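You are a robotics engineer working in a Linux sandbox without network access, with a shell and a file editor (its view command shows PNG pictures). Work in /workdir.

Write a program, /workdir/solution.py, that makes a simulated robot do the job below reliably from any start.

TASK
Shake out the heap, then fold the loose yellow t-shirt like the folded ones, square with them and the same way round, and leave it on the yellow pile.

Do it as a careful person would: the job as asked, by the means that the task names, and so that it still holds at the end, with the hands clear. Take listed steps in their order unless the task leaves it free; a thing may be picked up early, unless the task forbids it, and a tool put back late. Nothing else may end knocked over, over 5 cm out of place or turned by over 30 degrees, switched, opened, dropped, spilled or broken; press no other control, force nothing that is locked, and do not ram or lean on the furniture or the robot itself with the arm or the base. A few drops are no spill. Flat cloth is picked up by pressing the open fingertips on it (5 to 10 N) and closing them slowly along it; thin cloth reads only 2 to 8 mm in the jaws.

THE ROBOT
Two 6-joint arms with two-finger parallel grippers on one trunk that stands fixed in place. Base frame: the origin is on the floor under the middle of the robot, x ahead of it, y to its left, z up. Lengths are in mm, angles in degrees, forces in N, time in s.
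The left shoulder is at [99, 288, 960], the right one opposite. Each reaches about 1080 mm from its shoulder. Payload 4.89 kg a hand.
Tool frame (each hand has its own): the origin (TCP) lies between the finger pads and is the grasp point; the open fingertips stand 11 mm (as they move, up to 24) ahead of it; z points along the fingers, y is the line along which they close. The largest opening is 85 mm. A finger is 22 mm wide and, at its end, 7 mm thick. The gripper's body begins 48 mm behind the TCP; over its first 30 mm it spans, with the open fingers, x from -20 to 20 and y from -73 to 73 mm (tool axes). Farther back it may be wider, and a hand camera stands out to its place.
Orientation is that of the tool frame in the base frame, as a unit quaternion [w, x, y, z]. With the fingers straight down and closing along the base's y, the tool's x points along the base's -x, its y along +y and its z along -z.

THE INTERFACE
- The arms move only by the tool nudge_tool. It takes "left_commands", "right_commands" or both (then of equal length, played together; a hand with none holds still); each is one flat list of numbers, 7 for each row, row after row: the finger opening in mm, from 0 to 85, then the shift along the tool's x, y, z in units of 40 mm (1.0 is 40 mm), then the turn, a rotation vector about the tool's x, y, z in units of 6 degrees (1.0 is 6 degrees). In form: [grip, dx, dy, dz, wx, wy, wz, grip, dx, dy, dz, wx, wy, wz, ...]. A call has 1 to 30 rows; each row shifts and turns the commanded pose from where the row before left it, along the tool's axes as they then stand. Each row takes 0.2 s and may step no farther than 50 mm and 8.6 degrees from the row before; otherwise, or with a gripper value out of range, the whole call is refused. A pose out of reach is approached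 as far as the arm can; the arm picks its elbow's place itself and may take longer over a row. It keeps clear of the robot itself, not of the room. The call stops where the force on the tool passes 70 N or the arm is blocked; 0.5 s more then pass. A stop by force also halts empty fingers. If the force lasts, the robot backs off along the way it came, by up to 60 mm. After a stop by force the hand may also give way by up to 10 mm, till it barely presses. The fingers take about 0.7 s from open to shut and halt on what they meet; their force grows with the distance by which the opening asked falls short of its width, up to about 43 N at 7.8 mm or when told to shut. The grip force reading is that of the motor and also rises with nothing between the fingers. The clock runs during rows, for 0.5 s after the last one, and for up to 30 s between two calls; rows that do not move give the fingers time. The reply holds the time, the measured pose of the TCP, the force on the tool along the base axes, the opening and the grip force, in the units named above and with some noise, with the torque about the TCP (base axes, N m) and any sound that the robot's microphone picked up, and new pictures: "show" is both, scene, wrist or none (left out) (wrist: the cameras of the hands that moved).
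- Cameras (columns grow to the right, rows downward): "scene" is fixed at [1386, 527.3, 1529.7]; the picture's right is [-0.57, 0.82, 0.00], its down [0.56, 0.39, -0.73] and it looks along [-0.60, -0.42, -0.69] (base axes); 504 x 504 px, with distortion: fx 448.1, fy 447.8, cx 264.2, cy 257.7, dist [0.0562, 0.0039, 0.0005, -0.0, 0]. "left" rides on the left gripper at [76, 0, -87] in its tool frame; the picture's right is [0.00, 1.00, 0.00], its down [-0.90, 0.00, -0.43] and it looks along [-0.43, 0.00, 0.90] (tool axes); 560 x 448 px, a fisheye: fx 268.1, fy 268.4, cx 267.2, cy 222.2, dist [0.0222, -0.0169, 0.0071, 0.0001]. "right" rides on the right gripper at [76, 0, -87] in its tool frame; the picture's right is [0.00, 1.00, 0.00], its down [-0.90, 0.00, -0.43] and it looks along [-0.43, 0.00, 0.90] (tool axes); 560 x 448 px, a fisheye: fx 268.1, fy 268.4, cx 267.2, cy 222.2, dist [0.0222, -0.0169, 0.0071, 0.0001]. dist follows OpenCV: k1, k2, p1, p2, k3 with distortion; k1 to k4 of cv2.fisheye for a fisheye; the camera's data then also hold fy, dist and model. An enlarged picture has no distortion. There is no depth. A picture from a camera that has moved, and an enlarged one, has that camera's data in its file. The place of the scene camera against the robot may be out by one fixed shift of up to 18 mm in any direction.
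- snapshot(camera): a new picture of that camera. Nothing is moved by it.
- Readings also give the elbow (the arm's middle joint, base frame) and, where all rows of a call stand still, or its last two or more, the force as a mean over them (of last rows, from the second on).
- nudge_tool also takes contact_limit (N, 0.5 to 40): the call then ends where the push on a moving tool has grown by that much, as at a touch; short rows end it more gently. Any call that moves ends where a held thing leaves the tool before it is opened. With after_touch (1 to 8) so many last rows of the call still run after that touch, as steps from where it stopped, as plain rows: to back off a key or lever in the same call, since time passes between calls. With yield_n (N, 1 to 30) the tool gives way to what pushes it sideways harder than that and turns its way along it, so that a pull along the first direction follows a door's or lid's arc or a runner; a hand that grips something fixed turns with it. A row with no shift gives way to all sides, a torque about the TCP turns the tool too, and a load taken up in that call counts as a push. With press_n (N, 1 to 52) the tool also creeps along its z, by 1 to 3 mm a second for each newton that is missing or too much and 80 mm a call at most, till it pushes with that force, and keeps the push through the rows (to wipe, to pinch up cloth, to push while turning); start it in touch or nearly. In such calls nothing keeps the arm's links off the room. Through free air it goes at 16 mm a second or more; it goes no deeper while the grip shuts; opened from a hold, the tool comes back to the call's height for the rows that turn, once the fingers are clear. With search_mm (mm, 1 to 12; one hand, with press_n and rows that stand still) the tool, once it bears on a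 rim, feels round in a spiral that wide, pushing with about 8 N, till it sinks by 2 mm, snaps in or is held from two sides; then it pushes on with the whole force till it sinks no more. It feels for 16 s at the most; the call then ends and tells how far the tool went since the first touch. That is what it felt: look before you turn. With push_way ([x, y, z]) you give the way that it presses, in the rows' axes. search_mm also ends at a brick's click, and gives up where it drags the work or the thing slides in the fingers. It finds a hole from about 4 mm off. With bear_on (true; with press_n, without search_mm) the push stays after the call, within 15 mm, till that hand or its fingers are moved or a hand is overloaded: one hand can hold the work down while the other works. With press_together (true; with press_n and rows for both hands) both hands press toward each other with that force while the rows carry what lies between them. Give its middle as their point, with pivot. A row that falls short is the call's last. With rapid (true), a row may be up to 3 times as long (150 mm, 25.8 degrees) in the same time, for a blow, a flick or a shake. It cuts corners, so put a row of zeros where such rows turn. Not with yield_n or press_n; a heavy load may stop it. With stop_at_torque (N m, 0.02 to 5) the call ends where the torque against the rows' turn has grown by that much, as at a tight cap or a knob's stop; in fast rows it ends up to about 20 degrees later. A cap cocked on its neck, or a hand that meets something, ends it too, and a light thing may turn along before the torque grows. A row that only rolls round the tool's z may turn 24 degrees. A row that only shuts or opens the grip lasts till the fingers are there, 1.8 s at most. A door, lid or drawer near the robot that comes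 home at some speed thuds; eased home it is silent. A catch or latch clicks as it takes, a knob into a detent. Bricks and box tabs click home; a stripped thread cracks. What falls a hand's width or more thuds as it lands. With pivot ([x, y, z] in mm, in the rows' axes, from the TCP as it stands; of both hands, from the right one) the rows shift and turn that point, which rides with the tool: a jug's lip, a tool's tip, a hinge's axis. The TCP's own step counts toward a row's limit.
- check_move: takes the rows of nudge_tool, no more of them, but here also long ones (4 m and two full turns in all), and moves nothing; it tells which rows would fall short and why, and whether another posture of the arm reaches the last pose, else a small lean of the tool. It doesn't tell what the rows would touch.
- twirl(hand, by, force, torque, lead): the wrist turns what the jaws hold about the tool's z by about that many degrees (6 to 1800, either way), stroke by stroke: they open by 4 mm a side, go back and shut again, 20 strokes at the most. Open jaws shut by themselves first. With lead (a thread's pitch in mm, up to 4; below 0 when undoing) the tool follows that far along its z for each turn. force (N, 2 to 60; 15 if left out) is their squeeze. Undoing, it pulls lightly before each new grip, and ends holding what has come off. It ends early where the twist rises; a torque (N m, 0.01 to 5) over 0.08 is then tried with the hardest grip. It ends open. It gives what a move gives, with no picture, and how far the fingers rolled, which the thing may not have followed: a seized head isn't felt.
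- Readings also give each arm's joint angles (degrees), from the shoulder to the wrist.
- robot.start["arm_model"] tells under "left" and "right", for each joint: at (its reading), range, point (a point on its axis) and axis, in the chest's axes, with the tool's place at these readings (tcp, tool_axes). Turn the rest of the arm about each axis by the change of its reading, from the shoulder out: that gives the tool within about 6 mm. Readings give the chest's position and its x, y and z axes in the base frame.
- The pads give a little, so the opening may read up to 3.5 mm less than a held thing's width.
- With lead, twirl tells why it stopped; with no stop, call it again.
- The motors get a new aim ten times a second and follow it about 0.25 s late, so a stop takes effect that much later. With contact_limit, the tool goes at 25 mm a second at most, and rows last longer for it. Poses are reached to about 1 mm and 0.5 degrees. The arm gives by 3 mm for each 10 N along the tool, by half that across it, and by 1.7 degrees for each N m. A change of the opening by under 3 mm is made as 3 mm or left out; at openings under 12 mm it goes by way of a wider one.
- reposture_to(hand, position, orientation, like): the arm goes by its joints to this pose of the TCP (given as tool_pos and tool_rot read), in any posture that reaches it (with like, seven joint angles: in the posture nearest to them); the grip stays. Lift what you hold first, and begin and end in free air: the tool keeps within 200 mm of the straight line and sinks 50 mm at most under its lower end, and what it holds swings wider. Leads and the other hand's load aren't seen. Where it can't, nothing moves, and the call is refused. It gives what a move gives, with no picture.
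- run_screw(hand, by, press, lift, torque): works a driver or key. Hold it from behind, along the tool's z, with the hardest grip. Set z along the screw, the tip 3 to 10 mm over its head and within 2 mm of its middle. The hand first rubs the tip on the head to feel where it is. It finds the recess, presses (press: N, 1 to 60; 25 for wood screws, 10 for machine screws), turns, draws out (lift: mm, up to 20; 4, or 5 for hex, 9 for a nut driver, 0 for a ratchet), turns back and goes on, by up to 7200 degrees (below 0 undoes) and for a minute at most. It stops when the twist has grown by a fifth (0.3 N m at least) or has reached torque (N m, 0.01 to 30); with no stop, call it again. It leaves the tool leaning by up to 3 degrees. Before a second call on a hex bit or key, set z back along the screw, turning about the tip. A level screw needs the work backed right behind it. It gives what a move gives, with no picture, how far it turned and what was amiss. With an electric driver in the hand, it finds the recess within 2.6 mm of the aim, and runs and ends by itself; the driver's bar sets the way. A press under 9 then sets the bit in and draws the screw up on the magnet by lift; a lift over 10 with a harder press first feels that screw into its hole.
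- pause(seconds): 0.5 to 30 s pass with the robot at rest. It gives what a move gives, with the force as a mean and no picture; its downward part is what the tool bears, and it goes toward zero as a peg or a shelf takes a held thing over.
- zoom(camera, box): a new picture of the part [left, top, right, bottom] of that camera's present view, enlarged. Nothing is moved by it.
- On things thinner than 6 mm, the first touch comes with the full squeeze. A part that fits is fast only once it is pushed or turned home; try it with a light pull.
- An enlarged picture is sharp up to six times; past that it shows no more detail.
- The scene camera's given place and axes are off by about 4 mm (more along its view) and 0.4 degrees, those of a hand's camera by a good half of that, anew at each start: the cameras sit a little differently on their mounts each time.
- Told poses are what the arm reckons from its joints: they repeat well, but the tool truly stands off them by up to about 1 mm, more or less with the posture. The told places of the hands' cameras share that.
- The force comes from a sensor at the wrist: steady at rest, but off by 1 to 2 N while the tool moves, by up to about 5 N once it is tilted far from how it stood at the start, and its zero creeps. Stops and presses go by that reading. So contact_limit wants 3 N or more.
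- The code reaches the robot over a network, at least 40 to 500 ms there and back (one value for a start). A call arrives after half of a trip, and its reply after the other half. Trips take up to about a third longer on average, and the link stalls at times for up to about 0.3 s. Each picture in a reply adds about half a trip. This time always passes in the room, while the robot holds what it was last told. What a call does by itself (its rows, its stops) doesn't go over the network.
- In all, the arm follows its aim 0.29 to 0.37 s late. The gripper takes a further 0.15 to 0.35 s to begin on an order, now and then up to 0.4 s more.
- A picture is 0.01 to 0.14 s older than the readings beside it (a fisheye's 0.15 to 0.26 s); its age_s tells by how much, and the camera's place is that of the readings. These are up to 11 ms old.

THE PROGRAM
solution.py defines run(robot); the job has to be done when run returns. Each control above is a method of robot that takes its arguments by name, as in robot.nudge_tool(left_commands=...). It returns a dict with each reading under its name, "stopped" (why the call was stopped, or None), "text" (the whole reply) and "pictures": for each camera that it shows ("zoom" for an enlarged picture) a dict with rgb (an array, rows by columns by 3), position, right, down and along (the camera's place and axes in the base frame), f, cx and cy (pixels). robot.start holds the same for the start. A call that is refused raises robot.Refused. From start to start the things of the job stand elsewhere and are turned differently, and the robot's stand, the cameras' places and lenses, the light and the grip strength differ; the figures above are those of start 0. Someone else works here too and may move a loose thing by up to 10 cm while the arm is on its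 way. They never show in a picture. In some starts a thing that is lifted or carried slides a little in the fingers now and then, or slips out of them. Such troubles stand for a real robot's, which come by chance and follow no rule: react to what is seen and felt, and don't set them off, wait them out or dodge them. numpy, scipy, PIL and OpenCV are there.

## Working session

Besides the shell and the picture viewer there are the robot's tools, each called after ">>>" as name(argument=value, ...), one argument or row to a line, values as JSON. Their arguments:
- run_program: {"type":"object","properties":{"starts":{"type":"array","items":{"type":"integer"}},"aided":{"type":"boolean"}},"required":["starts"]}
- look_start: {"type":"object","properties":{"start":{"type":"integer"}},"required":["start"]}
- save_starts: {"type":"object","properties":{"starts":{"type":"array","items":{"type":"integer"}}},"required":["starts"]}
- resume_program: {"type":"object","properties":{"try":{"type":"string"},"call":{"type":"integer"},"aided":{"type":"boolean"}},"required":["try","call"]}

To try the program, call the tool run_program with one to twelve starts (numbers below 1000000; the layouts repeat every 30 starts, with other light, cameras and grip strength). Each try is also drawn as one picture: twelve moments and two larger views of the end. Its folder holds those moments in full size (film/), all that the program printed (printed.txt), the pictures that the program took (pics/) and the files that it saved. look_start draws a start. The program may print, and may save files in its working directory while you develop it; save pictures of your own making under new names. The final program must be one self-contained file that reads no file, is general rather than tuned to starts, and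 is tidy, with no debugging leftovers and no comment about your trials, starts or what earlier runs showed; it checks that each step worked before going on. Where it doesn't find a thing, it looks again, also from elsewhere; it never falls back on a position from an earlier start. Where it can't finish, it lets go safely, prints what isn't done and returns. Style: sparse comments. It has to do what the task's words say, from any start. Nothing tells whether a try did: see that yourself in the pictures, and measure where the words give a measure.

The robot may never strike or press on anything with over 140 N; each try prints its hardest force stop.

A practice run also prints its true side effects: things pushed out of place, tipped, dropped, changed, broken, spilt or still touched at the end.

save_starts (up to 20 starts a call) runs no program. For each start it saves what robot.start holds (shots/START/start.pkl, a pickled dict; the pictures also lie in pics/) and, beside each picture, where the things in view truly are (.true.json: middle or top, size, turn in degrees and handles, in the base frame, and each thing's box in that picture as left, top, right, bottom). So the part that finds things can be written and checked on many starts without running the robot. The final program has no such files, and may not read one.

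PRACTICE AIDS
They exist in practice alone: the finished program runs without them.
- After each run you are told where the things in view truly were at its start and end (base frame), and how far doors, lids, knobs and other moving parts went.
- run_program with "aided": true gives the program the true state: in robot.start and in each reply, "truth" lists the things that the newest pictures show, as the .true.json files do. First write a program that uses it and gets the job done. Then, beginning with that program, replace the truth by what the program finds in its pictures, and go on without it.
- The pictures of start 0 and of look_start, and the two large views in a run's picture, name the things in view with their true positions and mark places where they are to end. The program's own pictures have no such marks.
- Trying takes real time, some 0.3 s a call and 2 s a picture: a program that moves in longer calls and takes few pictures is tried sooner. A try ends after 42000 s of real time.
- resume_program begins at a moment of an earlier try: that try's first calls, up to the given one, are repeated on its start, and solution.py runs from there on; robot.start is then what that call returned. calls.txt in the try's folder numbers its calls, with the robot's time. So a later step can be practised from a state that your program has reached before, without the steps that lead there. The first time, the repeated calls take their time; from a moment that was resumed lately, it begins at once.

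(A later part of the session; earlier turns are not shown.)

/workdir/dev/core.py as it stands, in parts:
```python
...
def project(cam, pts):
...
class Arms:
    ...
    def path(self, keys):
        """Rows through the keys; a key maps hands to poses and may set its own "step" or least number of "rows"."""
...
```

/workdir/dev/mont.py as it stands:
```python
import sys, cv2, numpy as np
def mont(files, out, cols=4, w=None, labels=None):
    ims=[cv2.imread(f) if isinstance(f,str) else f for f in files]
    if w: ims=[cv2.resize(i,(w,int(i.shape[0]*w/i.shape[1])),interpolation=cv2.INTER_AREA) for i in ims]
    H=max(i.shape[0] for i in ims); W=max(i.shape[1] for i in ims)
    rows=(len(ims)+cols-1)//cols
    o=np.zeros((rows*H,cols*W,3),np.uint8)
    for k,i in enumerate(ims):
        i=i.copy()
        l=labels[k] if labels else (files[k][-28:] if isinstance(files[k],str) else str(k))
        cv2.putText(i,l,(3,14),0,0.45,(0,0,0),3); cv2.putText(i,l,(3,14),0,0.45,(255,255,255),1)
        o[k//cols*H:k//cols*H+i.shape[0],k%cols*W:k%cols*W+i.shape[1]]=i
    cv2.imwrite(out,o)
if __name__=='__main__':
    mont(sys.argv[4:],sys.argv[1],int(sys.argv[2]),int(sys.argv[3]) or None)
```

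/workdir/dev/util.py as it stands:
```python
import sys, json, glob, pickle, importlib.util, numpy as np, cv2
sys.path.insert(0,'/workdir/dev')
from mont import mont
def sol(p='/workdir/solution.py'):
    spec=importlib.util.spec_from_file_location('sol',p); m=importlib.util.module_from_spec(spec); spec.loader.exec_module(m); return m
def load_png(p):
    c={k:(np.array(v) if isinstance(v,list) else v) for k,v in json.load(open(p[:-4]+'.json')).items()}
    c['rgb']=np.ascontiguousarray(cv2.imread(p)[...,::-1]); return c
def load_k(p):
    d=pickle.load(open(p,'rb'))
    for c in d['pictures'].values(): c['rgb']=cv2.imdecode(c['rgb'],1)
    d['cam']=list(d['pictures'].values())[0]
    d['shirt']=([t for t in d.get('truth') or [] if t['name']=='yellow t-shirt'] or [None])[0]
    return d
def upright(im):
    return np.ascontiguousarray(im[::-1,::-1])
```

View /workdir/view/a.png

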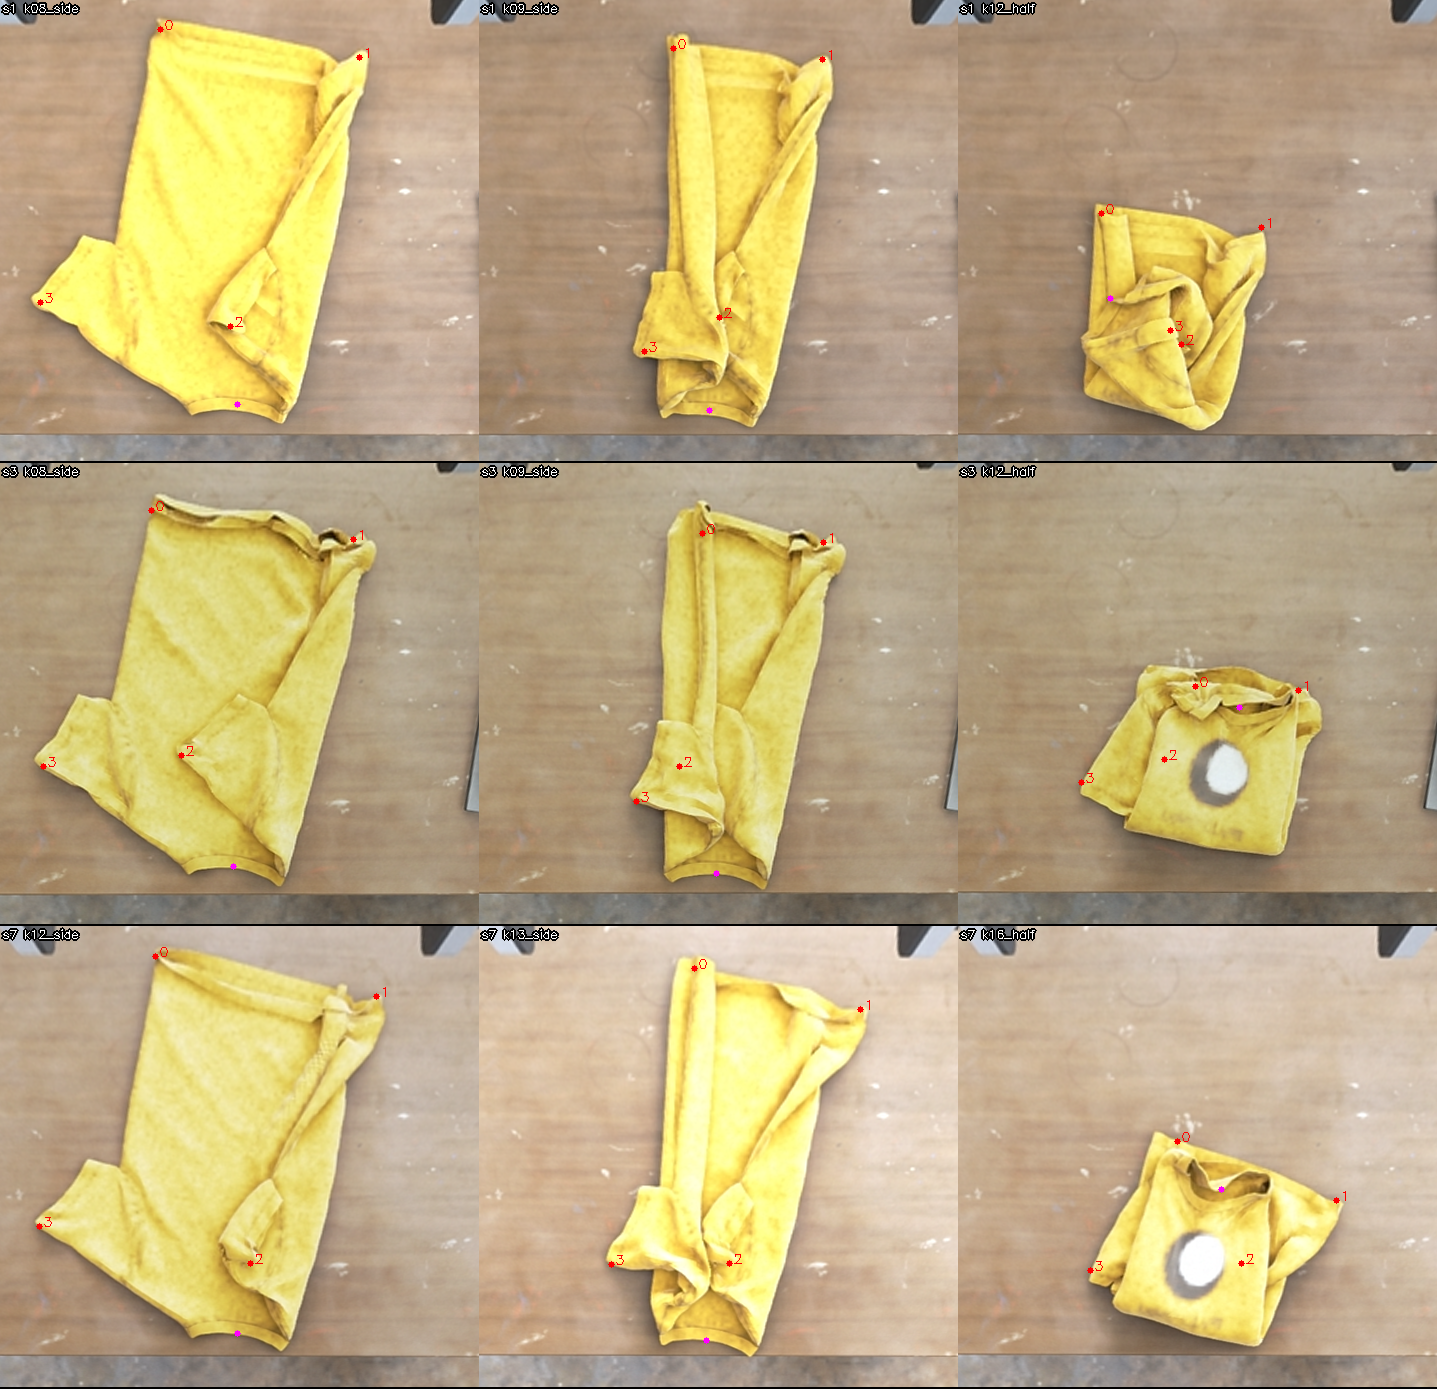

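View /workdir/view/b.png

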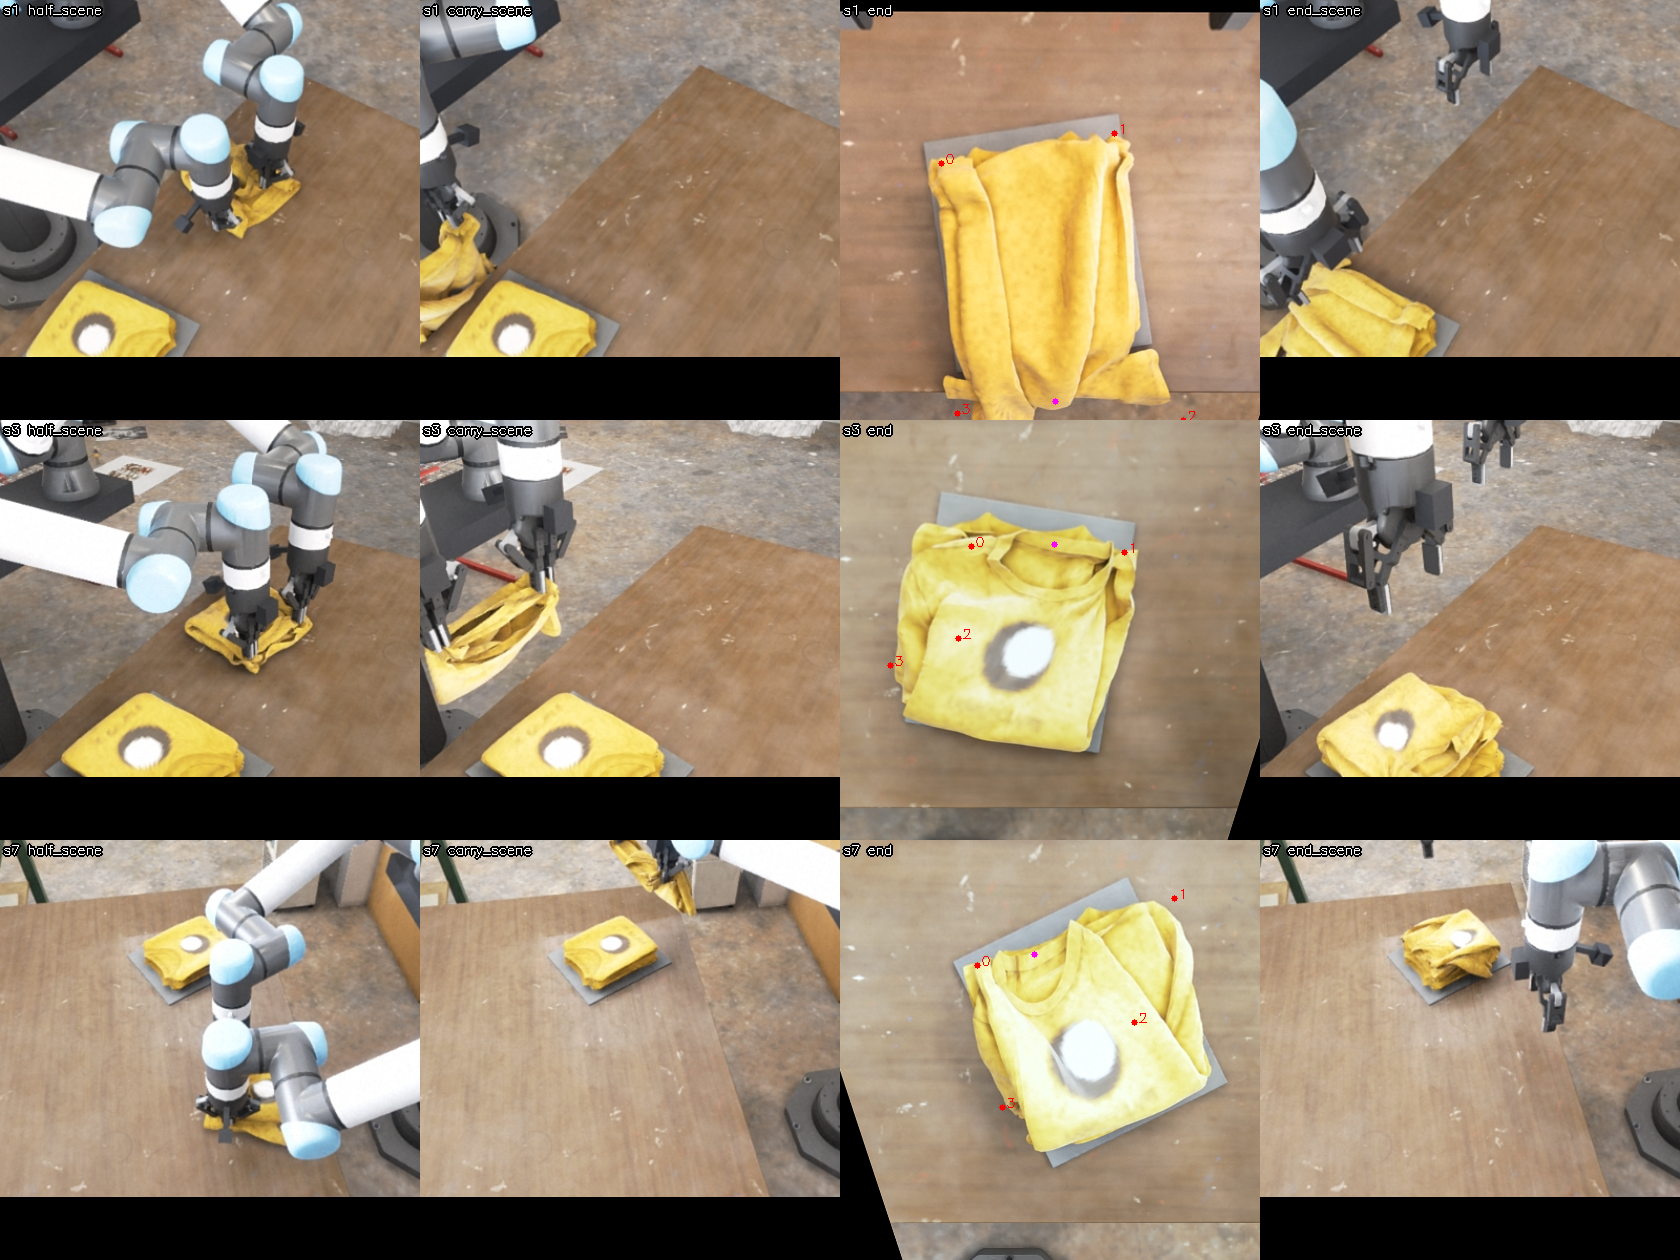

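```bash
cd /workdir; awk '/PIC 7 /,0' runs/011_start3/log.txt | cut -c1-200 | head -50; python dev/ortho.py view/a.png 3 0.85 570,1070,-90,450 runs/011_start3/k07_spread.pkl runs/011_start3/k08_side.pkl runs/011_start1/k07_spread.pkl runs/011_start7/k11_spread.pkl runs/011_start5/k07_spread.pkl runs/011_start8/k07_spread.pkl; cat > /tmp/p.py <<'E'
import sys; sys.path.insert(0,'/workdir/dev')
from util import *
ims=[];labs=[]
for s,k in ((1,6),(2,6),(3,6),(4,8),(5,6),(6,8),(8,6),(10,6),(1,4),(2,4),(8,4),(10,4)):
    d=load_k(glob.glob(f'/workdir/runs/011_start{s}/k{k:02d}_hang_scene.pkl')[0]); c=d['cam']; im=c['rgb'][...,::-1].copy()
    S=sol(); p=S.project(c,np.array([570,230,960.])).astype(int)
    im=np.pad(im,((200,200),(200,200),(0,0)))[p[1]+200-130:p[1]+200+130,p[0]+200-130:p[0]+200+130]
    ims.append(im); labs.append(f's{s} k{k}')
mont(ims,'/workdir/view/b.png',4,420,labs)
E
python /tmp/p.py
```

```text
PIC 7 spread t=None ([[1028, 310, 751], [971, 14, 764], [666, -25, 746], [737, 421, 744]], [617.0, 215.0, 742.0], 0.91, 768.0)
fit [1026.1, 145.6] 168.97 864.16 0.92 80.0 hem [1.0, 1.0] neck 0.57
pinch left [971.2, 18.6, 761.1, -54.8, 16.1, -22.9, 60.0] right [676.5, -23.5, 760.8, 68.5, 7.3, 18.6, 60.0]
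  call n=12/12  t=68.3 (+3.5, real 38) l [970, 18, 764] e2 F[0, 1, 5] g60.4 r [676, -22, 762] e2 F[0, 1, 0] g60.4 
      T [[1027, 310, 751], [977, 14, 764], [666, -25, 746], [737, 421, 744]] [617.0, 215.0, 742.0] 0.91 768.0
  call n=8/8 {'press_n': 7} t=71.6 (+3.3, real 196) l [969, 20, 768] e2 F[0, 3, 12] g5.0 r [675, -24, 766] e3 F[-1, 1, 10] g3.6 
      T [[1033, 294, 752], [975, 13, 771], [675, -24, 751], [742, 421, 747]] [626.0, 202.0, 742.0] 0.87 771.0
  call n=26/26  t=78.2 (+6.6, real 325) l [805, 198, 1161] e5 F[0, 0, 0] g84.8 r [826, -193, 1079] e1 F[0, 1, 0] g85.1 
      T [[1036, 296, 752], [1003, 64, 757], [754, 262, 758], [742, 421, 747]] [627.0, 202.0, 742.0] 0.68 781.0
PIC 8 side t=None ([[1036, 296, 752], [1003, 64, 757], [754, 262, 758], [742, 421, 747]], [627.0, 202.0, 742.0], 0.68, 781.0)
fit [1040.0, 137.4] 172.59 515.36 0.68 548.0 [[-158.0, 100.0], [-164.0, 88.0], [-171.0, 81.0], [-243.0, 68.0], [-166.0, 57.0]]
pinch left [1023.9, 278.9, 760.8, -3.4, 20.0, -1.2, 60.0] right [714.3, 356.5, 761.1, 47.6, 21.6, 23.6, 60.0]
  call n=16/16  t=82.4 (+4.2, real 41) l [1024, 280, 764] e2 F[-1, 0, 5] g60.4 r [714, 357, 764] e1 F[0, 2, 2] g60.4 
      T [[1034, 296, 753], [1003, 64, 757], [754, 262, 758], [744, 422, 747]] [627.0, 202.0, 742.0] 0.68 781.0
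  call n=8/8 {'press_n': 7} t=85.3 (+2.9, real 112) l [1022, 280, 769] e2 F[1, 1, 7] g6.9 r [714, 355, 768] e4 F[2, 2, 7] g3.3 
      T [[1033, 282, 755], [1003, 72, 756], [750, 271, 758], [735, 430, 749]] [625.0, 206.0, 742.0] 0.66 781.0
  call n=27/27  t=92.5 (+7.2, real 197) l [802, 198, 1160] e3 F[-1, 0, 0] g84.8 r [829, -192, 1079] e3 F[-1, 1, 0] g85.1 
      T [[1010, 214, 776], [999, 74, 755], [741, 240, 757], [701, 289, 751]] [619.0, 197.0, 742.0] 0.46 781.0
PIC 9 side t=None ([[1010, 214, 776], [999, 74, 755], [741, 240, 757], [701, 289, 751]], [619.0, 197.0, 742.0], 0.46, 781.0)
fit [1022.6, 147.8] 168.2 461.88 0.84 712.0 [[-99.0, 105.0], [-91.0, 96.0], [-72.0, 95.0], [-71.0, 96.0], [-33.0, 95.0]]
pinch left [638.5, 272.4, 757.3, -17.8, 61.9, -19.9, 60.0] right [608.3, 128.1, 757.3, -5.8, 64.7, -6.6, 60.0]
  call n=13/13  t=96.0 (+3.5, real 27) l [638, 273, 762] e3 F[0, 0, 7] g60.1 r [608, 127, 759] e1 F[-1, 0, 4] g60.1 
      T [[1010, 214, 776], [999, 74, 755], [741, 240, 757], [701, 289, 751]] [619.0, 197.0, 742.0] 0.46 780.0
  call n=8/8 {'press_n': 7, 'push_way': [0.906, -0.0, 0.423]} t=98.3 (+2.3, real 110) l [633, 275, 762] e2 F[1, -2, 5] g1.7 r [603, 128, 761] e1 F[1, 1, 8] g2.3 
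      T [[1007, 207, 773], [1000, 75, 755], [733, 237, 757], [709, 300, 747]] [620.0, 176.0, 742.0] 0.47 782.0
  call n=23/23  t=103.7 (+5.4, real 457) l [833, 232, 783] e1 F[-1, -1, 1] g1.7 r [803, 87, 786] e2 F[0, 1, 3] g2.3 
      T [[833, 197, 751], [828, 77, 749], [751, 232, 758], [717, 327, 748]] [797.0, 138.0, 767.0] 0.28 784.0
PIC 10 half_scene t=None ([[833, 197, 751], [828, 77, 749], [751, 232, 758], [717, 327, 748]], [797.0, 138.0, 767.0], 0.28, 784.0)
  call n=13/13  t=108.8 (+5.1, real 135) l [804, 199, 1159] e5 F[0, 0, 0] g85.1 r [826, -191, 1082] e3 F[0, 0, 0] g85.1 
      T [[834, 197, 750], [829, 79, 748], [750, 233, 758], [723, 328, 744]] [809.0, 147.0, 772.0] 0.29 802.0
PIC 11 pile t=None ([[834, 197, 750], [829, 79, 748], [750, 233, 758], [723, 328, 744]], [809.0, 147.0, 772.0], 0.29, 802.0)
pile [798.0, -192.0] -7.62 773.62 0.97 64.0
PIC 12 half t=None ([[834, 197, 750], [829, 79, 748], [750, 233, 758], [723, 328, 744]], [809.0, 147.0, 772.0], 0.29, 802.0)
fit [760.1, 166.9] 349.98 219.27 0.93 6516.0
pinch left [829.9, 245.8, 760.6, -10.0, -0.7, -3.9, 60.0] right [799.0, 70.7, 760.6, -10.0, 0.7, 3.9, 60.0]
  call n=11/11  t=112.1 (+3.3, real 43) l [832, 245, 764] e3 F[1, 0, 6] g60.7 r [800, 72, 766] e4 F[-1, 1, 7] g60.7 
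      T [[834, 194, 744], [828, 77, 747], [751, 233, 757], [723, 328, 745]] [808.0, 136.0, 759.0] 0.29 782.0
  call n=8/8 {'press_n': 7} t=115.6 (+3.5, real 127) l [830, 243, 771] e3 F[0, -6, 9] g6.9 r [799, 73, 771] e1 F[2, 5, 7] g4.0 
      T [[835, 208, 746], [824, 71, 750], [754, 234, 759], [725, 328, 744]] [808.0, 131.0, 756.0] 0.27 784.0
  call n=15/15  t=119.3 (+3.7, real 132) l [686, -88, 992] e4 F[-1, -6, 0] g6.3 r [665, -262, 997] e2 F[1, 6, 0] g3.6 
      T [[699, -111, 951], [691, -267, 971], [634, -119, 919], [680, -50, 873]] [677.0, -202.0, 974.0] 0.17 990.0
PIC 13 carry_scene t=None ([[699, -111, 951], [691, -267, 971], [634, -119, 919], [680, -57, 872]], [677.0, -202.0, 974.0], 0.17, 990.0)
  call n=20/20  t=125.7 (+6.4, real 125) l [701, 202, 1053] e4 F[0, 0, 1] g85.1 r [826, -193, 1081] e2 F[0, 0, 1] g84.8 
      T [[874, -141, 795], [868, -294, 798], [782, -128, 805], [755, -60, 742]] [876.0, -224.0, 815.0] 0.3 834.0
PIC 14 end t=None ([[874, -141, 795], [868, -294, 798], [782, -128, 805], [755, -60, 742]], [876.0, -224.0, 815.0], 0.3, 834.0)
pile [771.3, -177.9] 76.65 133.23 0.98 11364.0
PIC 15 end_scene t=None ([[874, -141, 795], [868, -294, 798], [782, -128, 805], [755, -60, 742]], [876.0, -224.0, 815.0], 0.3, 834.0)
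```

View /workdir/view/a.png

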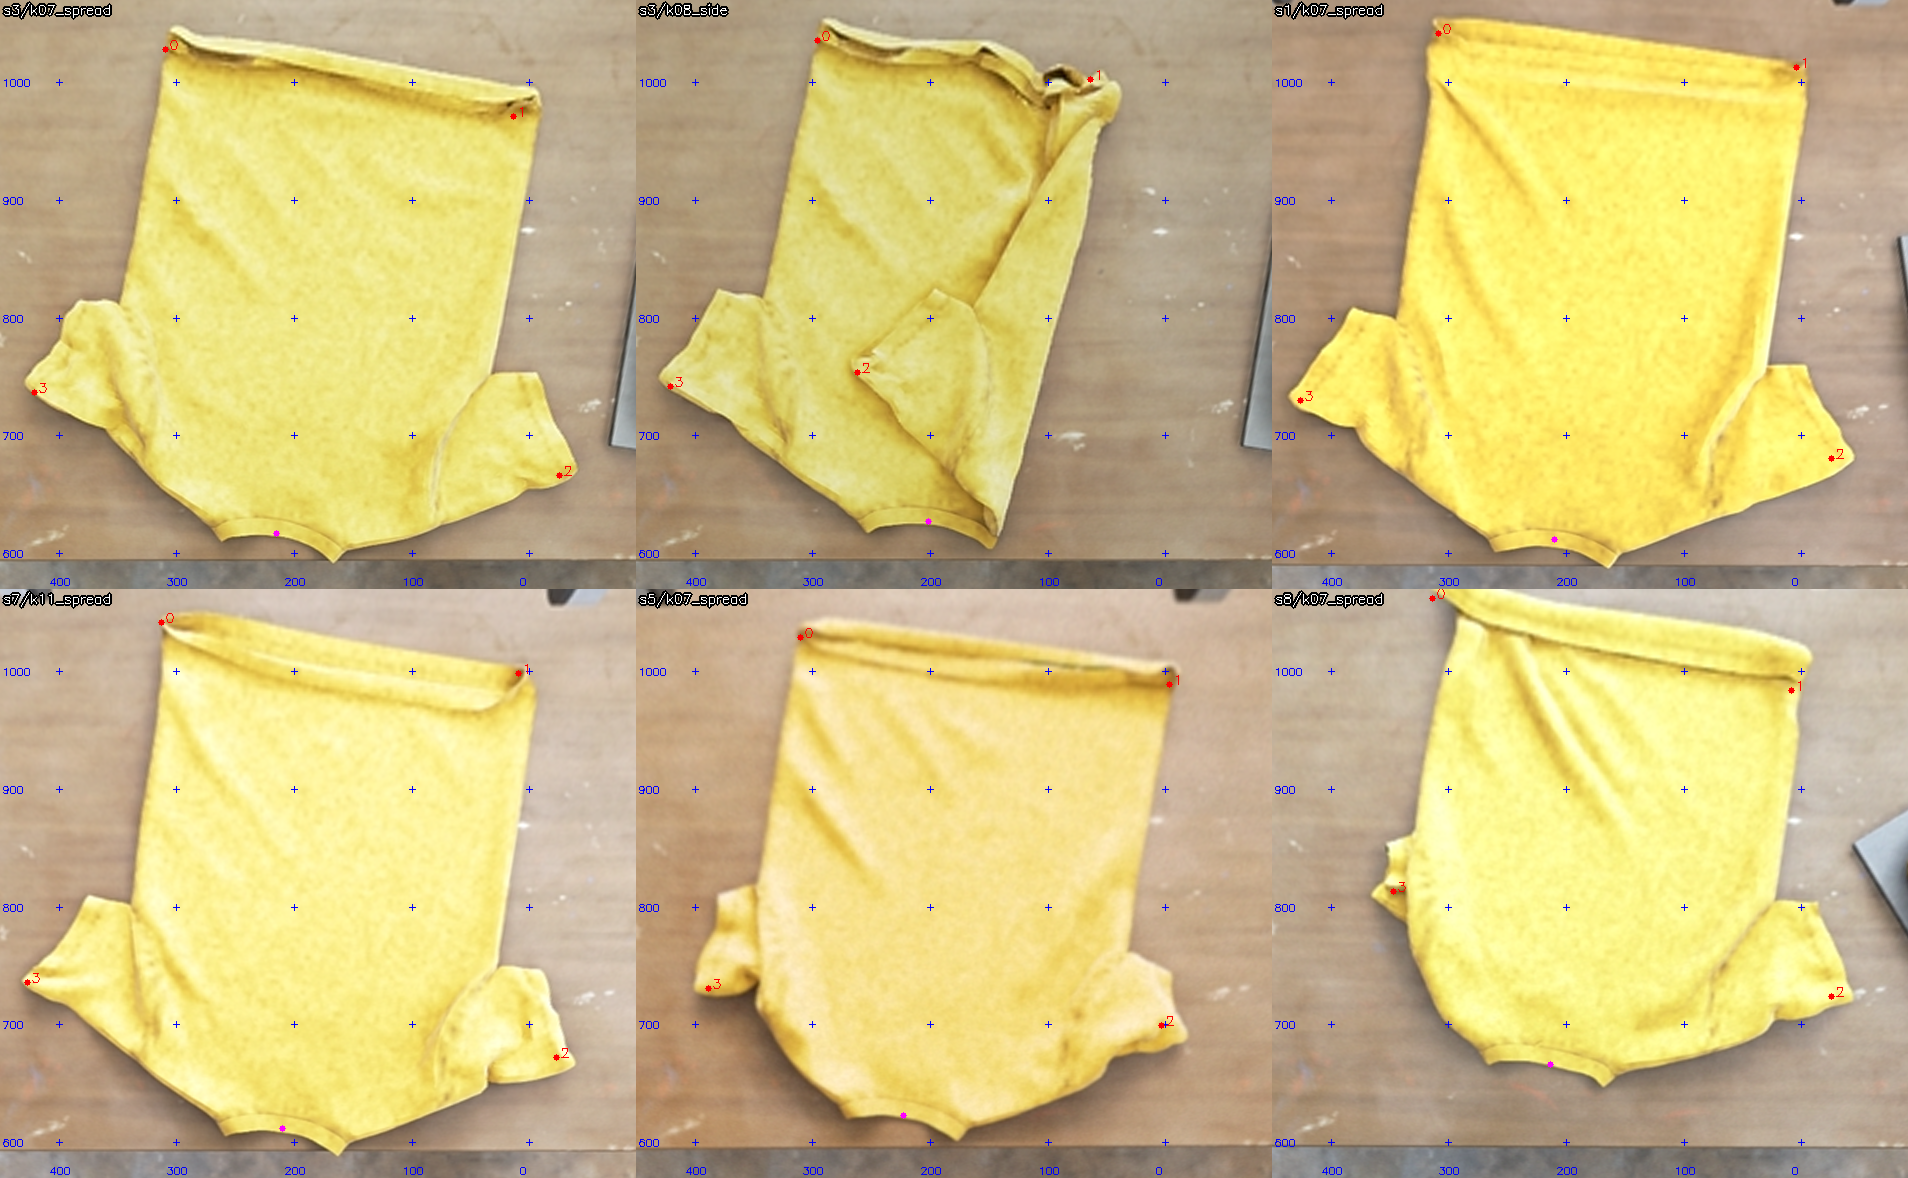

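View /workdir/view/b.png

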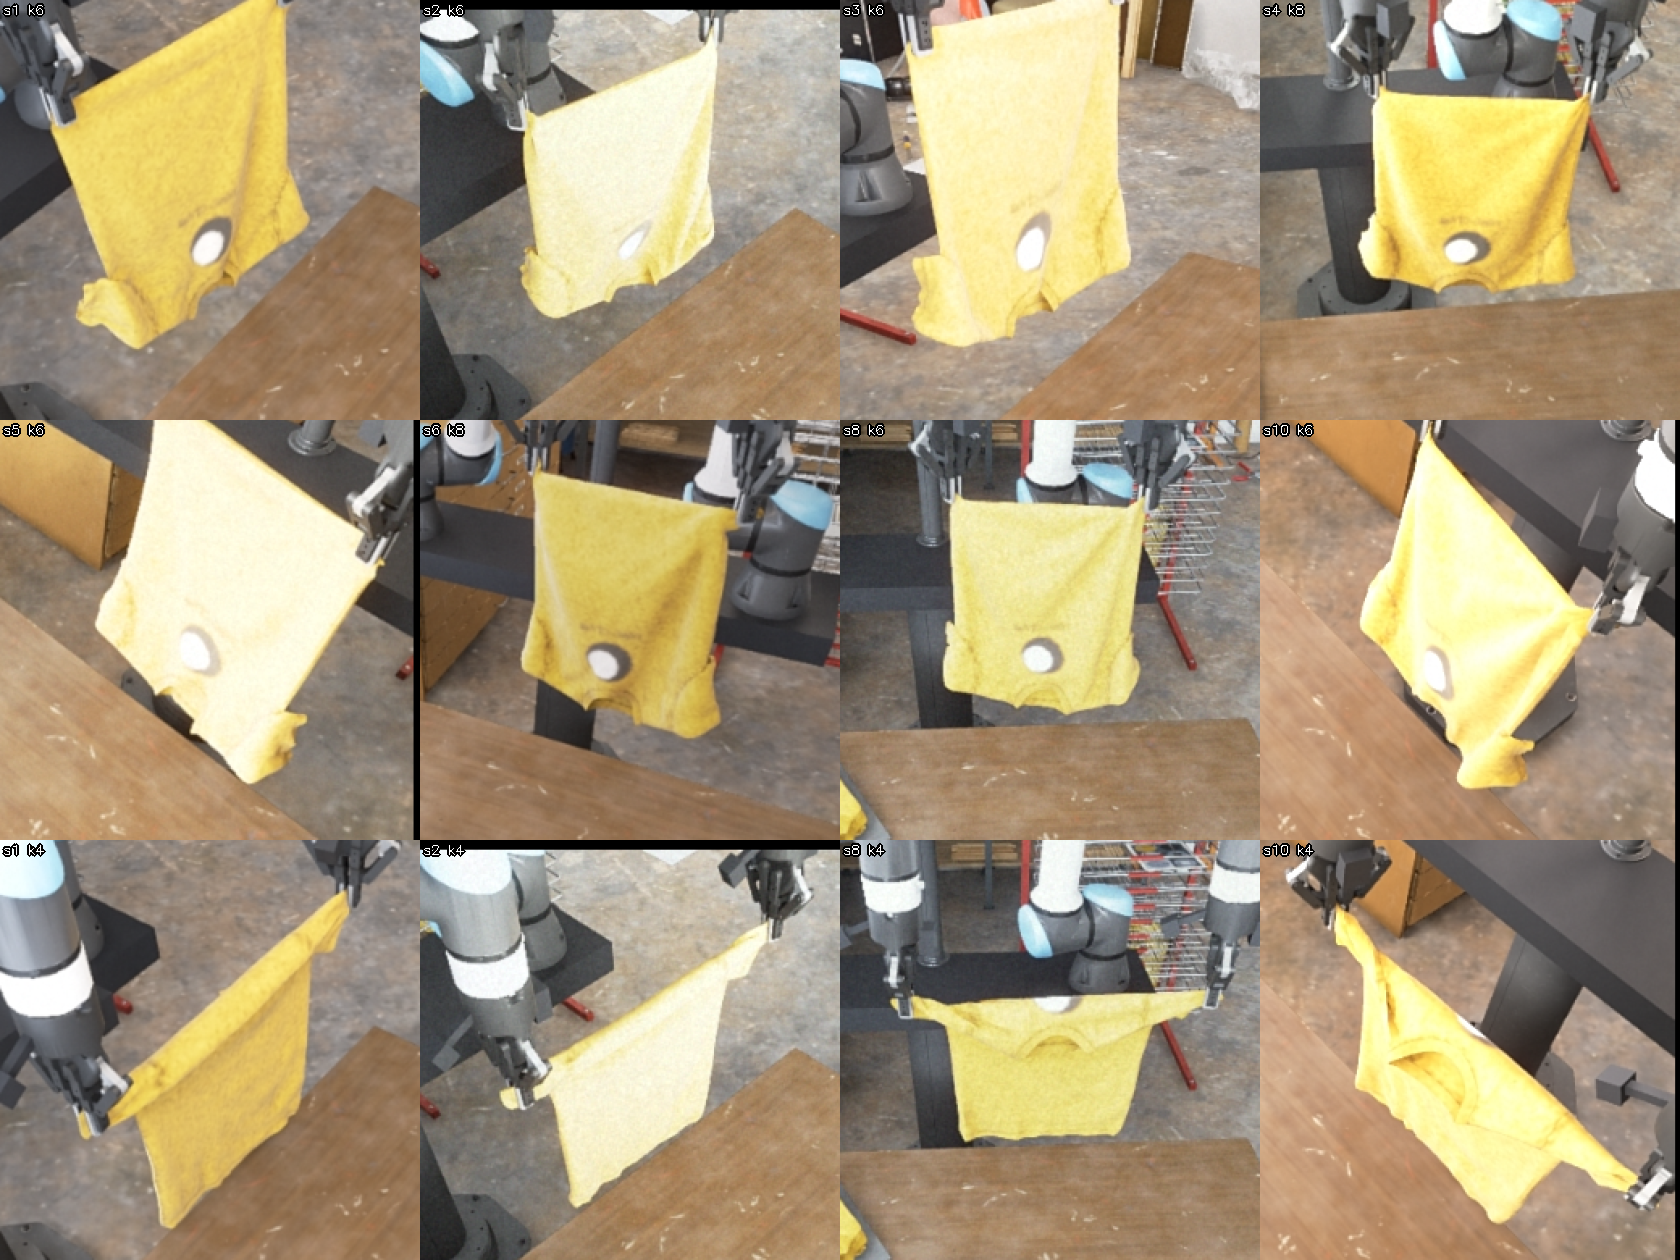

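```bash
cd /workdir; ls; ls dev runs; cat dev/core.py
```

```text
dev
mockrun
pics
runs
shots
solution.py
start0
view
dev:
base.py
build.sh
core.py
dbg.py
dry.py
exp.py
job.py
kin.py
kview.py
mock.py
mont.py
ortho.py
rows.py
see.py
setvar.py
shape.py
sol_011.py
t.py
tfit.py
util.py

runs:
002_start1
003_start1
004_start0
004_start10
004_start12
004_start14
004_start2
004_start3
004_start4
004_start5
004_start6
004_start7
004_start8
004_start9
005_start2
006_start4
007_start0
007_start1
007_start10
007_start12
007_start13
007_start17
007_start2
007_start3
007_start4
007_start5
007_start6
007_start9
008_start2
009_start2
010_start2
011_start0
011_start1
011_start10
011_start12
011_start2
011_start3
011_start4
011_start5
011_start6
011_start7
011_start8
011_start9
import numpy as np
import cv2
from scipy.ndimage import gaussian_filter1d
from scipy.spatial import cKDTree
from scipy.spatial.transform import Rotation

HANDS = ("left", "right")
ARM_BASE = {"left": np.array([60.0, 420.0, 960.0]), "right": np.array([60.0, -420.0, 960.0])}
DOWN = np.diag([-1.0, 1.0, -1.0])
X, Y, Z, YAW, LEAN_X, LEAN_Y, GRIP = range(7)
REACH = 803.0
CAMERA = np.array([76.0, 0.0, -87.0])
UP = np.array([0, 0, 1.0, 0, 0, 0, 0])


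def norm(v):
    return float(np.linalg.norm(v))


def unit(v):
    return np.asarray(v, float) / (norm(v) + 1e-9)


def heading(deg):
    return np.array([np.cos(np.radians(deg)), np.sin(np.radians(deg))])


def azimuth(v):
    return float(np.degrees(np.arctan2(v[1], v[0])))


def across(v):
    return np.array([-v[1], v[0]])


def wrap(deg, period=360.0):
    return (deg + period / 2) % period - period / 2


# ---------------------------------------------------------------- cameras

def project(cam, pts):
    d = np.asarray(pts, float) - cam["position"]
    x, y, z = d @ cam["right"], d @ cam["down"], d @ cam["along"]
    k = cam.get("dist")
    if cam.get("model") == "fisheye":
        r = np.hypot(x, y) + 1e-9
        t = np.arctan2(r, z)
        s = t * (1 + k[0] * t**2 + k[1] * t**4 + k[2] * t**6 + k[3] * t**8) / r
    else:
        s = 1 / np.maximum(z, 1e-3)
        if k is not None:
            q = np.minimum((x * x + y * y) * s * s, 4.0)
            s = s * (1 + k[0] * q + k[1] * q * q)
    return np.stack([cam["cx"] + cam["f"] * x * s, cam["cy"] + cam.get("fy", cam["f"]) * y * s], -1)


def rays(cam, px):
    px = np.asarray(px, float)
    u, v = (px[..., 0] - cam["cx"]) / cam["f"], (px[..., 1] - cam["cy"]) / cam["f"]
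    return u[..., None] * cam["right"] + v[..., None] * cam["down"] + cam["along"]


# ---------------------------------------------------------------- arms

def pose(xy, z, yaw=0.0, lean=(0.0, 0.0), grip=85.0):
    """A pose is the TCP, a turn about the vertical, a lean of the fingers (degrees toward x and y) and an opening."""
    return np.array([xy[0], xy[1], z, yaw, lean[0], lean[1], grip], float)


def moved(q, xy=None, z=None, yaw=None, lean=None, grip=None):
    q = q.copy()
    for where, value in ((slice(0, 2), xy), (Z, z), (YAW, yaw), (slice(4, 6), lean), (GRIP, grip)):
        if value is not None:
            q[where] = value
    return q


def frame(q):
    tilt = cv2.Rodrigues(np.radians([q[LEAN_Y], -q[LEAN_X], 0.0]))[0]
    return tilt @ cv2.Rodrigues(np.radians([0.0, 0.0, q[YAW]]))[0] @ DOWN


def turn_between(A, B):
    return np.degrees(cv2.Rodrigues(A.T @ B)[0].ravel())


def tip_length(opening):
    return float(np.interp(opening, [0, 20, 40, 60, 85], [23.3, 23.7, 22.0, 18.3, 10.3]))


def arm_shape(hand, q):
    """Stretch of the arm from shoulder to wrist, the last joint's angle, and the arm's middle line."""
    R = frame(q)
    z, base = R[:, 2], ARM_BASE[hand]
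    w = q[:3] - 242 * z - base
    az = np.arctan2(w[1], w[0]) + np.sign(base[1]) * np.arcsin(min(1.0, 133.3 / np.hypot(w[0], w[1])))
    e = np.array([np.cos(az), np.sin(az), 0.0])
    a = unit([-z[2] * e[0], -z[2] * e[1], z[0] * e[0] + z[1] * e[1]])
    w4 = w - 99.7 * a
    u, v = w4 @ e, w4[2]
    stretch = np.hypot(u, v)
    rise = np.arctan2(v, u) + np.arccos(np.clip((stretch**2 + 425**2 - 392**2) / (850 * stretch), -1, 1))
    elbow = 425 * (np.cos(rise) * e + [0, 0, np.sin(rise)])
    line = [q[:3], w + base, w4 + base, u * e + [0, 0, v] + base, elbow + base]
    return stretch, np.degrees(np.arctan2(a @ R[:, 1], -a @ R[:, 0])), np.array(line)


def within_reach(hand, q, limit=REACH):
    """The pose, leant outward as far as it takes to reach it."""
    out = unit(q[:2] - ARM_BASE[hand][:2])
    q = q.copy()
    while arm_shape(hand, q)[0] > limit and q[4:6] @ out < 88:
        q[4:6] += out
    return q


def tips_at(hand, xy, z, yaw, lean=(0.0, 0.0), grip=0.0):
    """The pose that has the fingertips over xy and the lower one on the level z."""
    q = pose(xy, z, yaw, lean, grip)
    for again in (True, True, True, False):
        R = frame(q)
        q[:3] = [*xy, z + (grip / 2 + 3) * abs(R[2, 1]) + 10.5 * abs(R[2, 0])] - tip_length(grip) * R[:, 2]
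        if again:
            q = within_reach(hand, q)
    return q


def tips(q):
    return q[:3] + tip_length(q[GRIP]) * frame(q)[:, 2]


def pinch_pose(hand, xy, z, closing, opening=60.0, least_tilt=0, most_tilt=32, strict=1.0):
    """Both fingertips on the level z at xy, closing as nearly along the given direction as reach allows."""
    best = None
    radial = azimuth(np.asarray(xy) - ARM_BASE[hand][:2])
    for yaw in azimuth(closing) + np.arange(-360, 361, 7.5):
        if abs(yaw - radial) > 110:
            continue
        cost = strict * abs(wrap(yaw + 90 - azimuth(closing), 180)) + 0.2 * abs(yaw - radial)
        for tilt in range(least_tilt, most_tilt + 1 if abs(yaw - radial) < 60 else 1, 4):
            if best is not None and cost + 0.8 * tilt >= best[0]:
                break
            q = pose(xy, z + 10.5 * np.sin(np.radians(tilt)), yaw, tilt * heading(yaw), opening)
            q[:3] -= tip_length(opening) * frame(q)[:, 2]
            if arm_shape(hand, q)[0] <= REACH - 3:
                best = (cost + 0.8 * tilt, q)
                break
    return None if best is None else best[1]


def arms_gap(poses):
    """About how far the two arms are apart."""
    balls = []
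    for h in HANDS:
        line = arm_shape(h, poses[h])[2]
        line[0] += 0.25 * (line[1] - line[0])
        offset = line[2] - line[3]
        line = np.vstack([line, line[4] + offset, ARM_BASE[h] + offset])
        links = [np.c_[np.linspace(a, b, 8), np.full(8, r)] for a, b, r in zip(line, line[1:], (55, 58, 58, 50, 70, 60))]
        balls.append(np.vstack([*links, [*(poses[h][:3] + frame(poses[h]) @ CAMERA), 28]]))
    a, b = balls[0][:, None], balls[1][None]
    return float((np.linalg.norm(a[..., :3] - b[..., :3], axis=2) - a[..., 3] - b[..., 3]).min())


class Trouble(Exception):
    pass


class Arms:
    """Turns key poses into rows and keeps track of the commanded poses."""

    def __init__(self, robot):
        self.robot = robot
        self.state = robot.start
        self.at = {h: self.measured(h, pose((0, 0), 0)) for h in HANDS}

    def measured(self, hand, like):
        w, x, y, z = self.state[hand + "_tool_rot"]
        R = Rotation.from_quat([x, y, z, w]).as_matrix()
        lean = unit(R[:2, 2]) * np.degrees(np.arccos(np.clip(-R[2, 2], -1, 1)))
        rest = frame(pose((0, 0), 0, 0, lean)).T @ R
        yaw = like[YAW] + wrap(-azimuth(rest[:2, 0]) - like[YAW])
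        p = self.state[hand + "_tool_pos"]
        return pose(p, p[2], yaw, lean, like[GRIP])

    def gap(self, hand):
        return self.state[hand + "_finger_gap"]

    def force(self, hand):
        return np.array(self.state[hand + "_ft_force"])

    def path(self, keys):
        """Rows through the keys; a key maps hands to poses and may set its own "step" or least number of "rows"."""
        now = dict(self.at)
        rows = []
        for key in keys:
            a, b = now, {h: key.get(h, now[h]) for h in HANDS}
            longest = key.get("step", 48)
            most_turn = 8.3 if longest <= 49 else 16.0

            def between(s):
                return {h: within_reach(h, moved(a[h] + s * (b[h] - a[h]), grip=b[h][GRIP])) if h in key else a[h]
                        for h in HANDS}

            def size(p, q):
                return max(max(norm(q[h][:3] - p[h][:3]) / longest,
                               norm(turn_between(frame(p[h]), frame(q[h]))) / most_turn) for h in HANDS)

            ends = between(1.0)
            n = int(np.ceil(max(key.get("rows", 1), size(a, ends), *(abs(b[h][YAW] - a[h][YAW]) / most_turn for h in HANDS))))
            todo, s0, last = list(np.arange(n, 0, -1) / n), 0.0, a
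            while todo:
                row = between(todo[-1])
                if size(last, row) > 1.02 and todo[-1] - s0 > 1e-3:
                    todo.append((s0 + todo[-1]) / 2)
                else:
                    rows.append(row)
                    s0, last = todo.pop(), row
            now = last
        return rows

    def play(self, rows, **options):
        """Runs up to 30 rows in one call, and gives the number of them that were done."""
        commands, rapid = {}, False
        for h in HANDS:
            if all(row[h] is self.at[h] for row in rows):
                continue
            q, flat = self.at[h], []
            for row in rows:
                R = frame(q)
                shift, turn = R.T @ (row[h][:3] - q[:3]), turn_between(R, frame(row[h]))
                rapid |= norm(shift) > 49.9 or norm(turn) > 8.55
                flat += [row[h][GRIP], *(shift / 40), *(turn / 6)]
                q = row[h]
            commands[h] = [float(v) for v in flat]
        if rapid:
            options["rapid"] = True
        self.state = self.robot.nudge_tool(**{h + "_commands": c for h, c in commands.items()}, **options)
        off = [max(norm(row[h][:3] - self.state[h + "_tool_pos"]) for h in commands) for row in rows]
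        cut = self.state["stopped"] or off[-1] > 25
        done = int(np.argmin(off)) if cut else len(rows)
        self.at = dict(rows[min(done, len(rows) - 1)])
        log_call(self, len(rows), done, options)
        for h in commands:
            seen = self.measured(h, self.at[h])
            seen[Z] -= 0.45 * max(self.force(h)[2], 0) * ("press_n" in options)
            if cut or "press_n" in options or (not rapid and norm(seen[:3] - self.at[h][:3]) > 2.5):
                self.at[h] = seen
        return done

    def go(self, *keys, **options):
        """Goes through the keys, and takes the way up again where a call ends early without a hard touch."""
        rows, stops = self.path(keys), 0
        while rows:
            done = self.play(rows[:30], **options)
            if done < len(rows[:30]):
                if "contact_limit" in options:
                    return
                stops += 1
                if stops > 2 or max(norm(self.force(h)) for h in HANDS) > 40:
                    raise Trouble("an arm was held up")
                rest = [{**{h: q for h, q in row.items() if any(h in key for key in keys)}, "step": 48} for row in rows[done:]]
                rows = self.path(rest)
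            else:
                rows = rows[30:]
```

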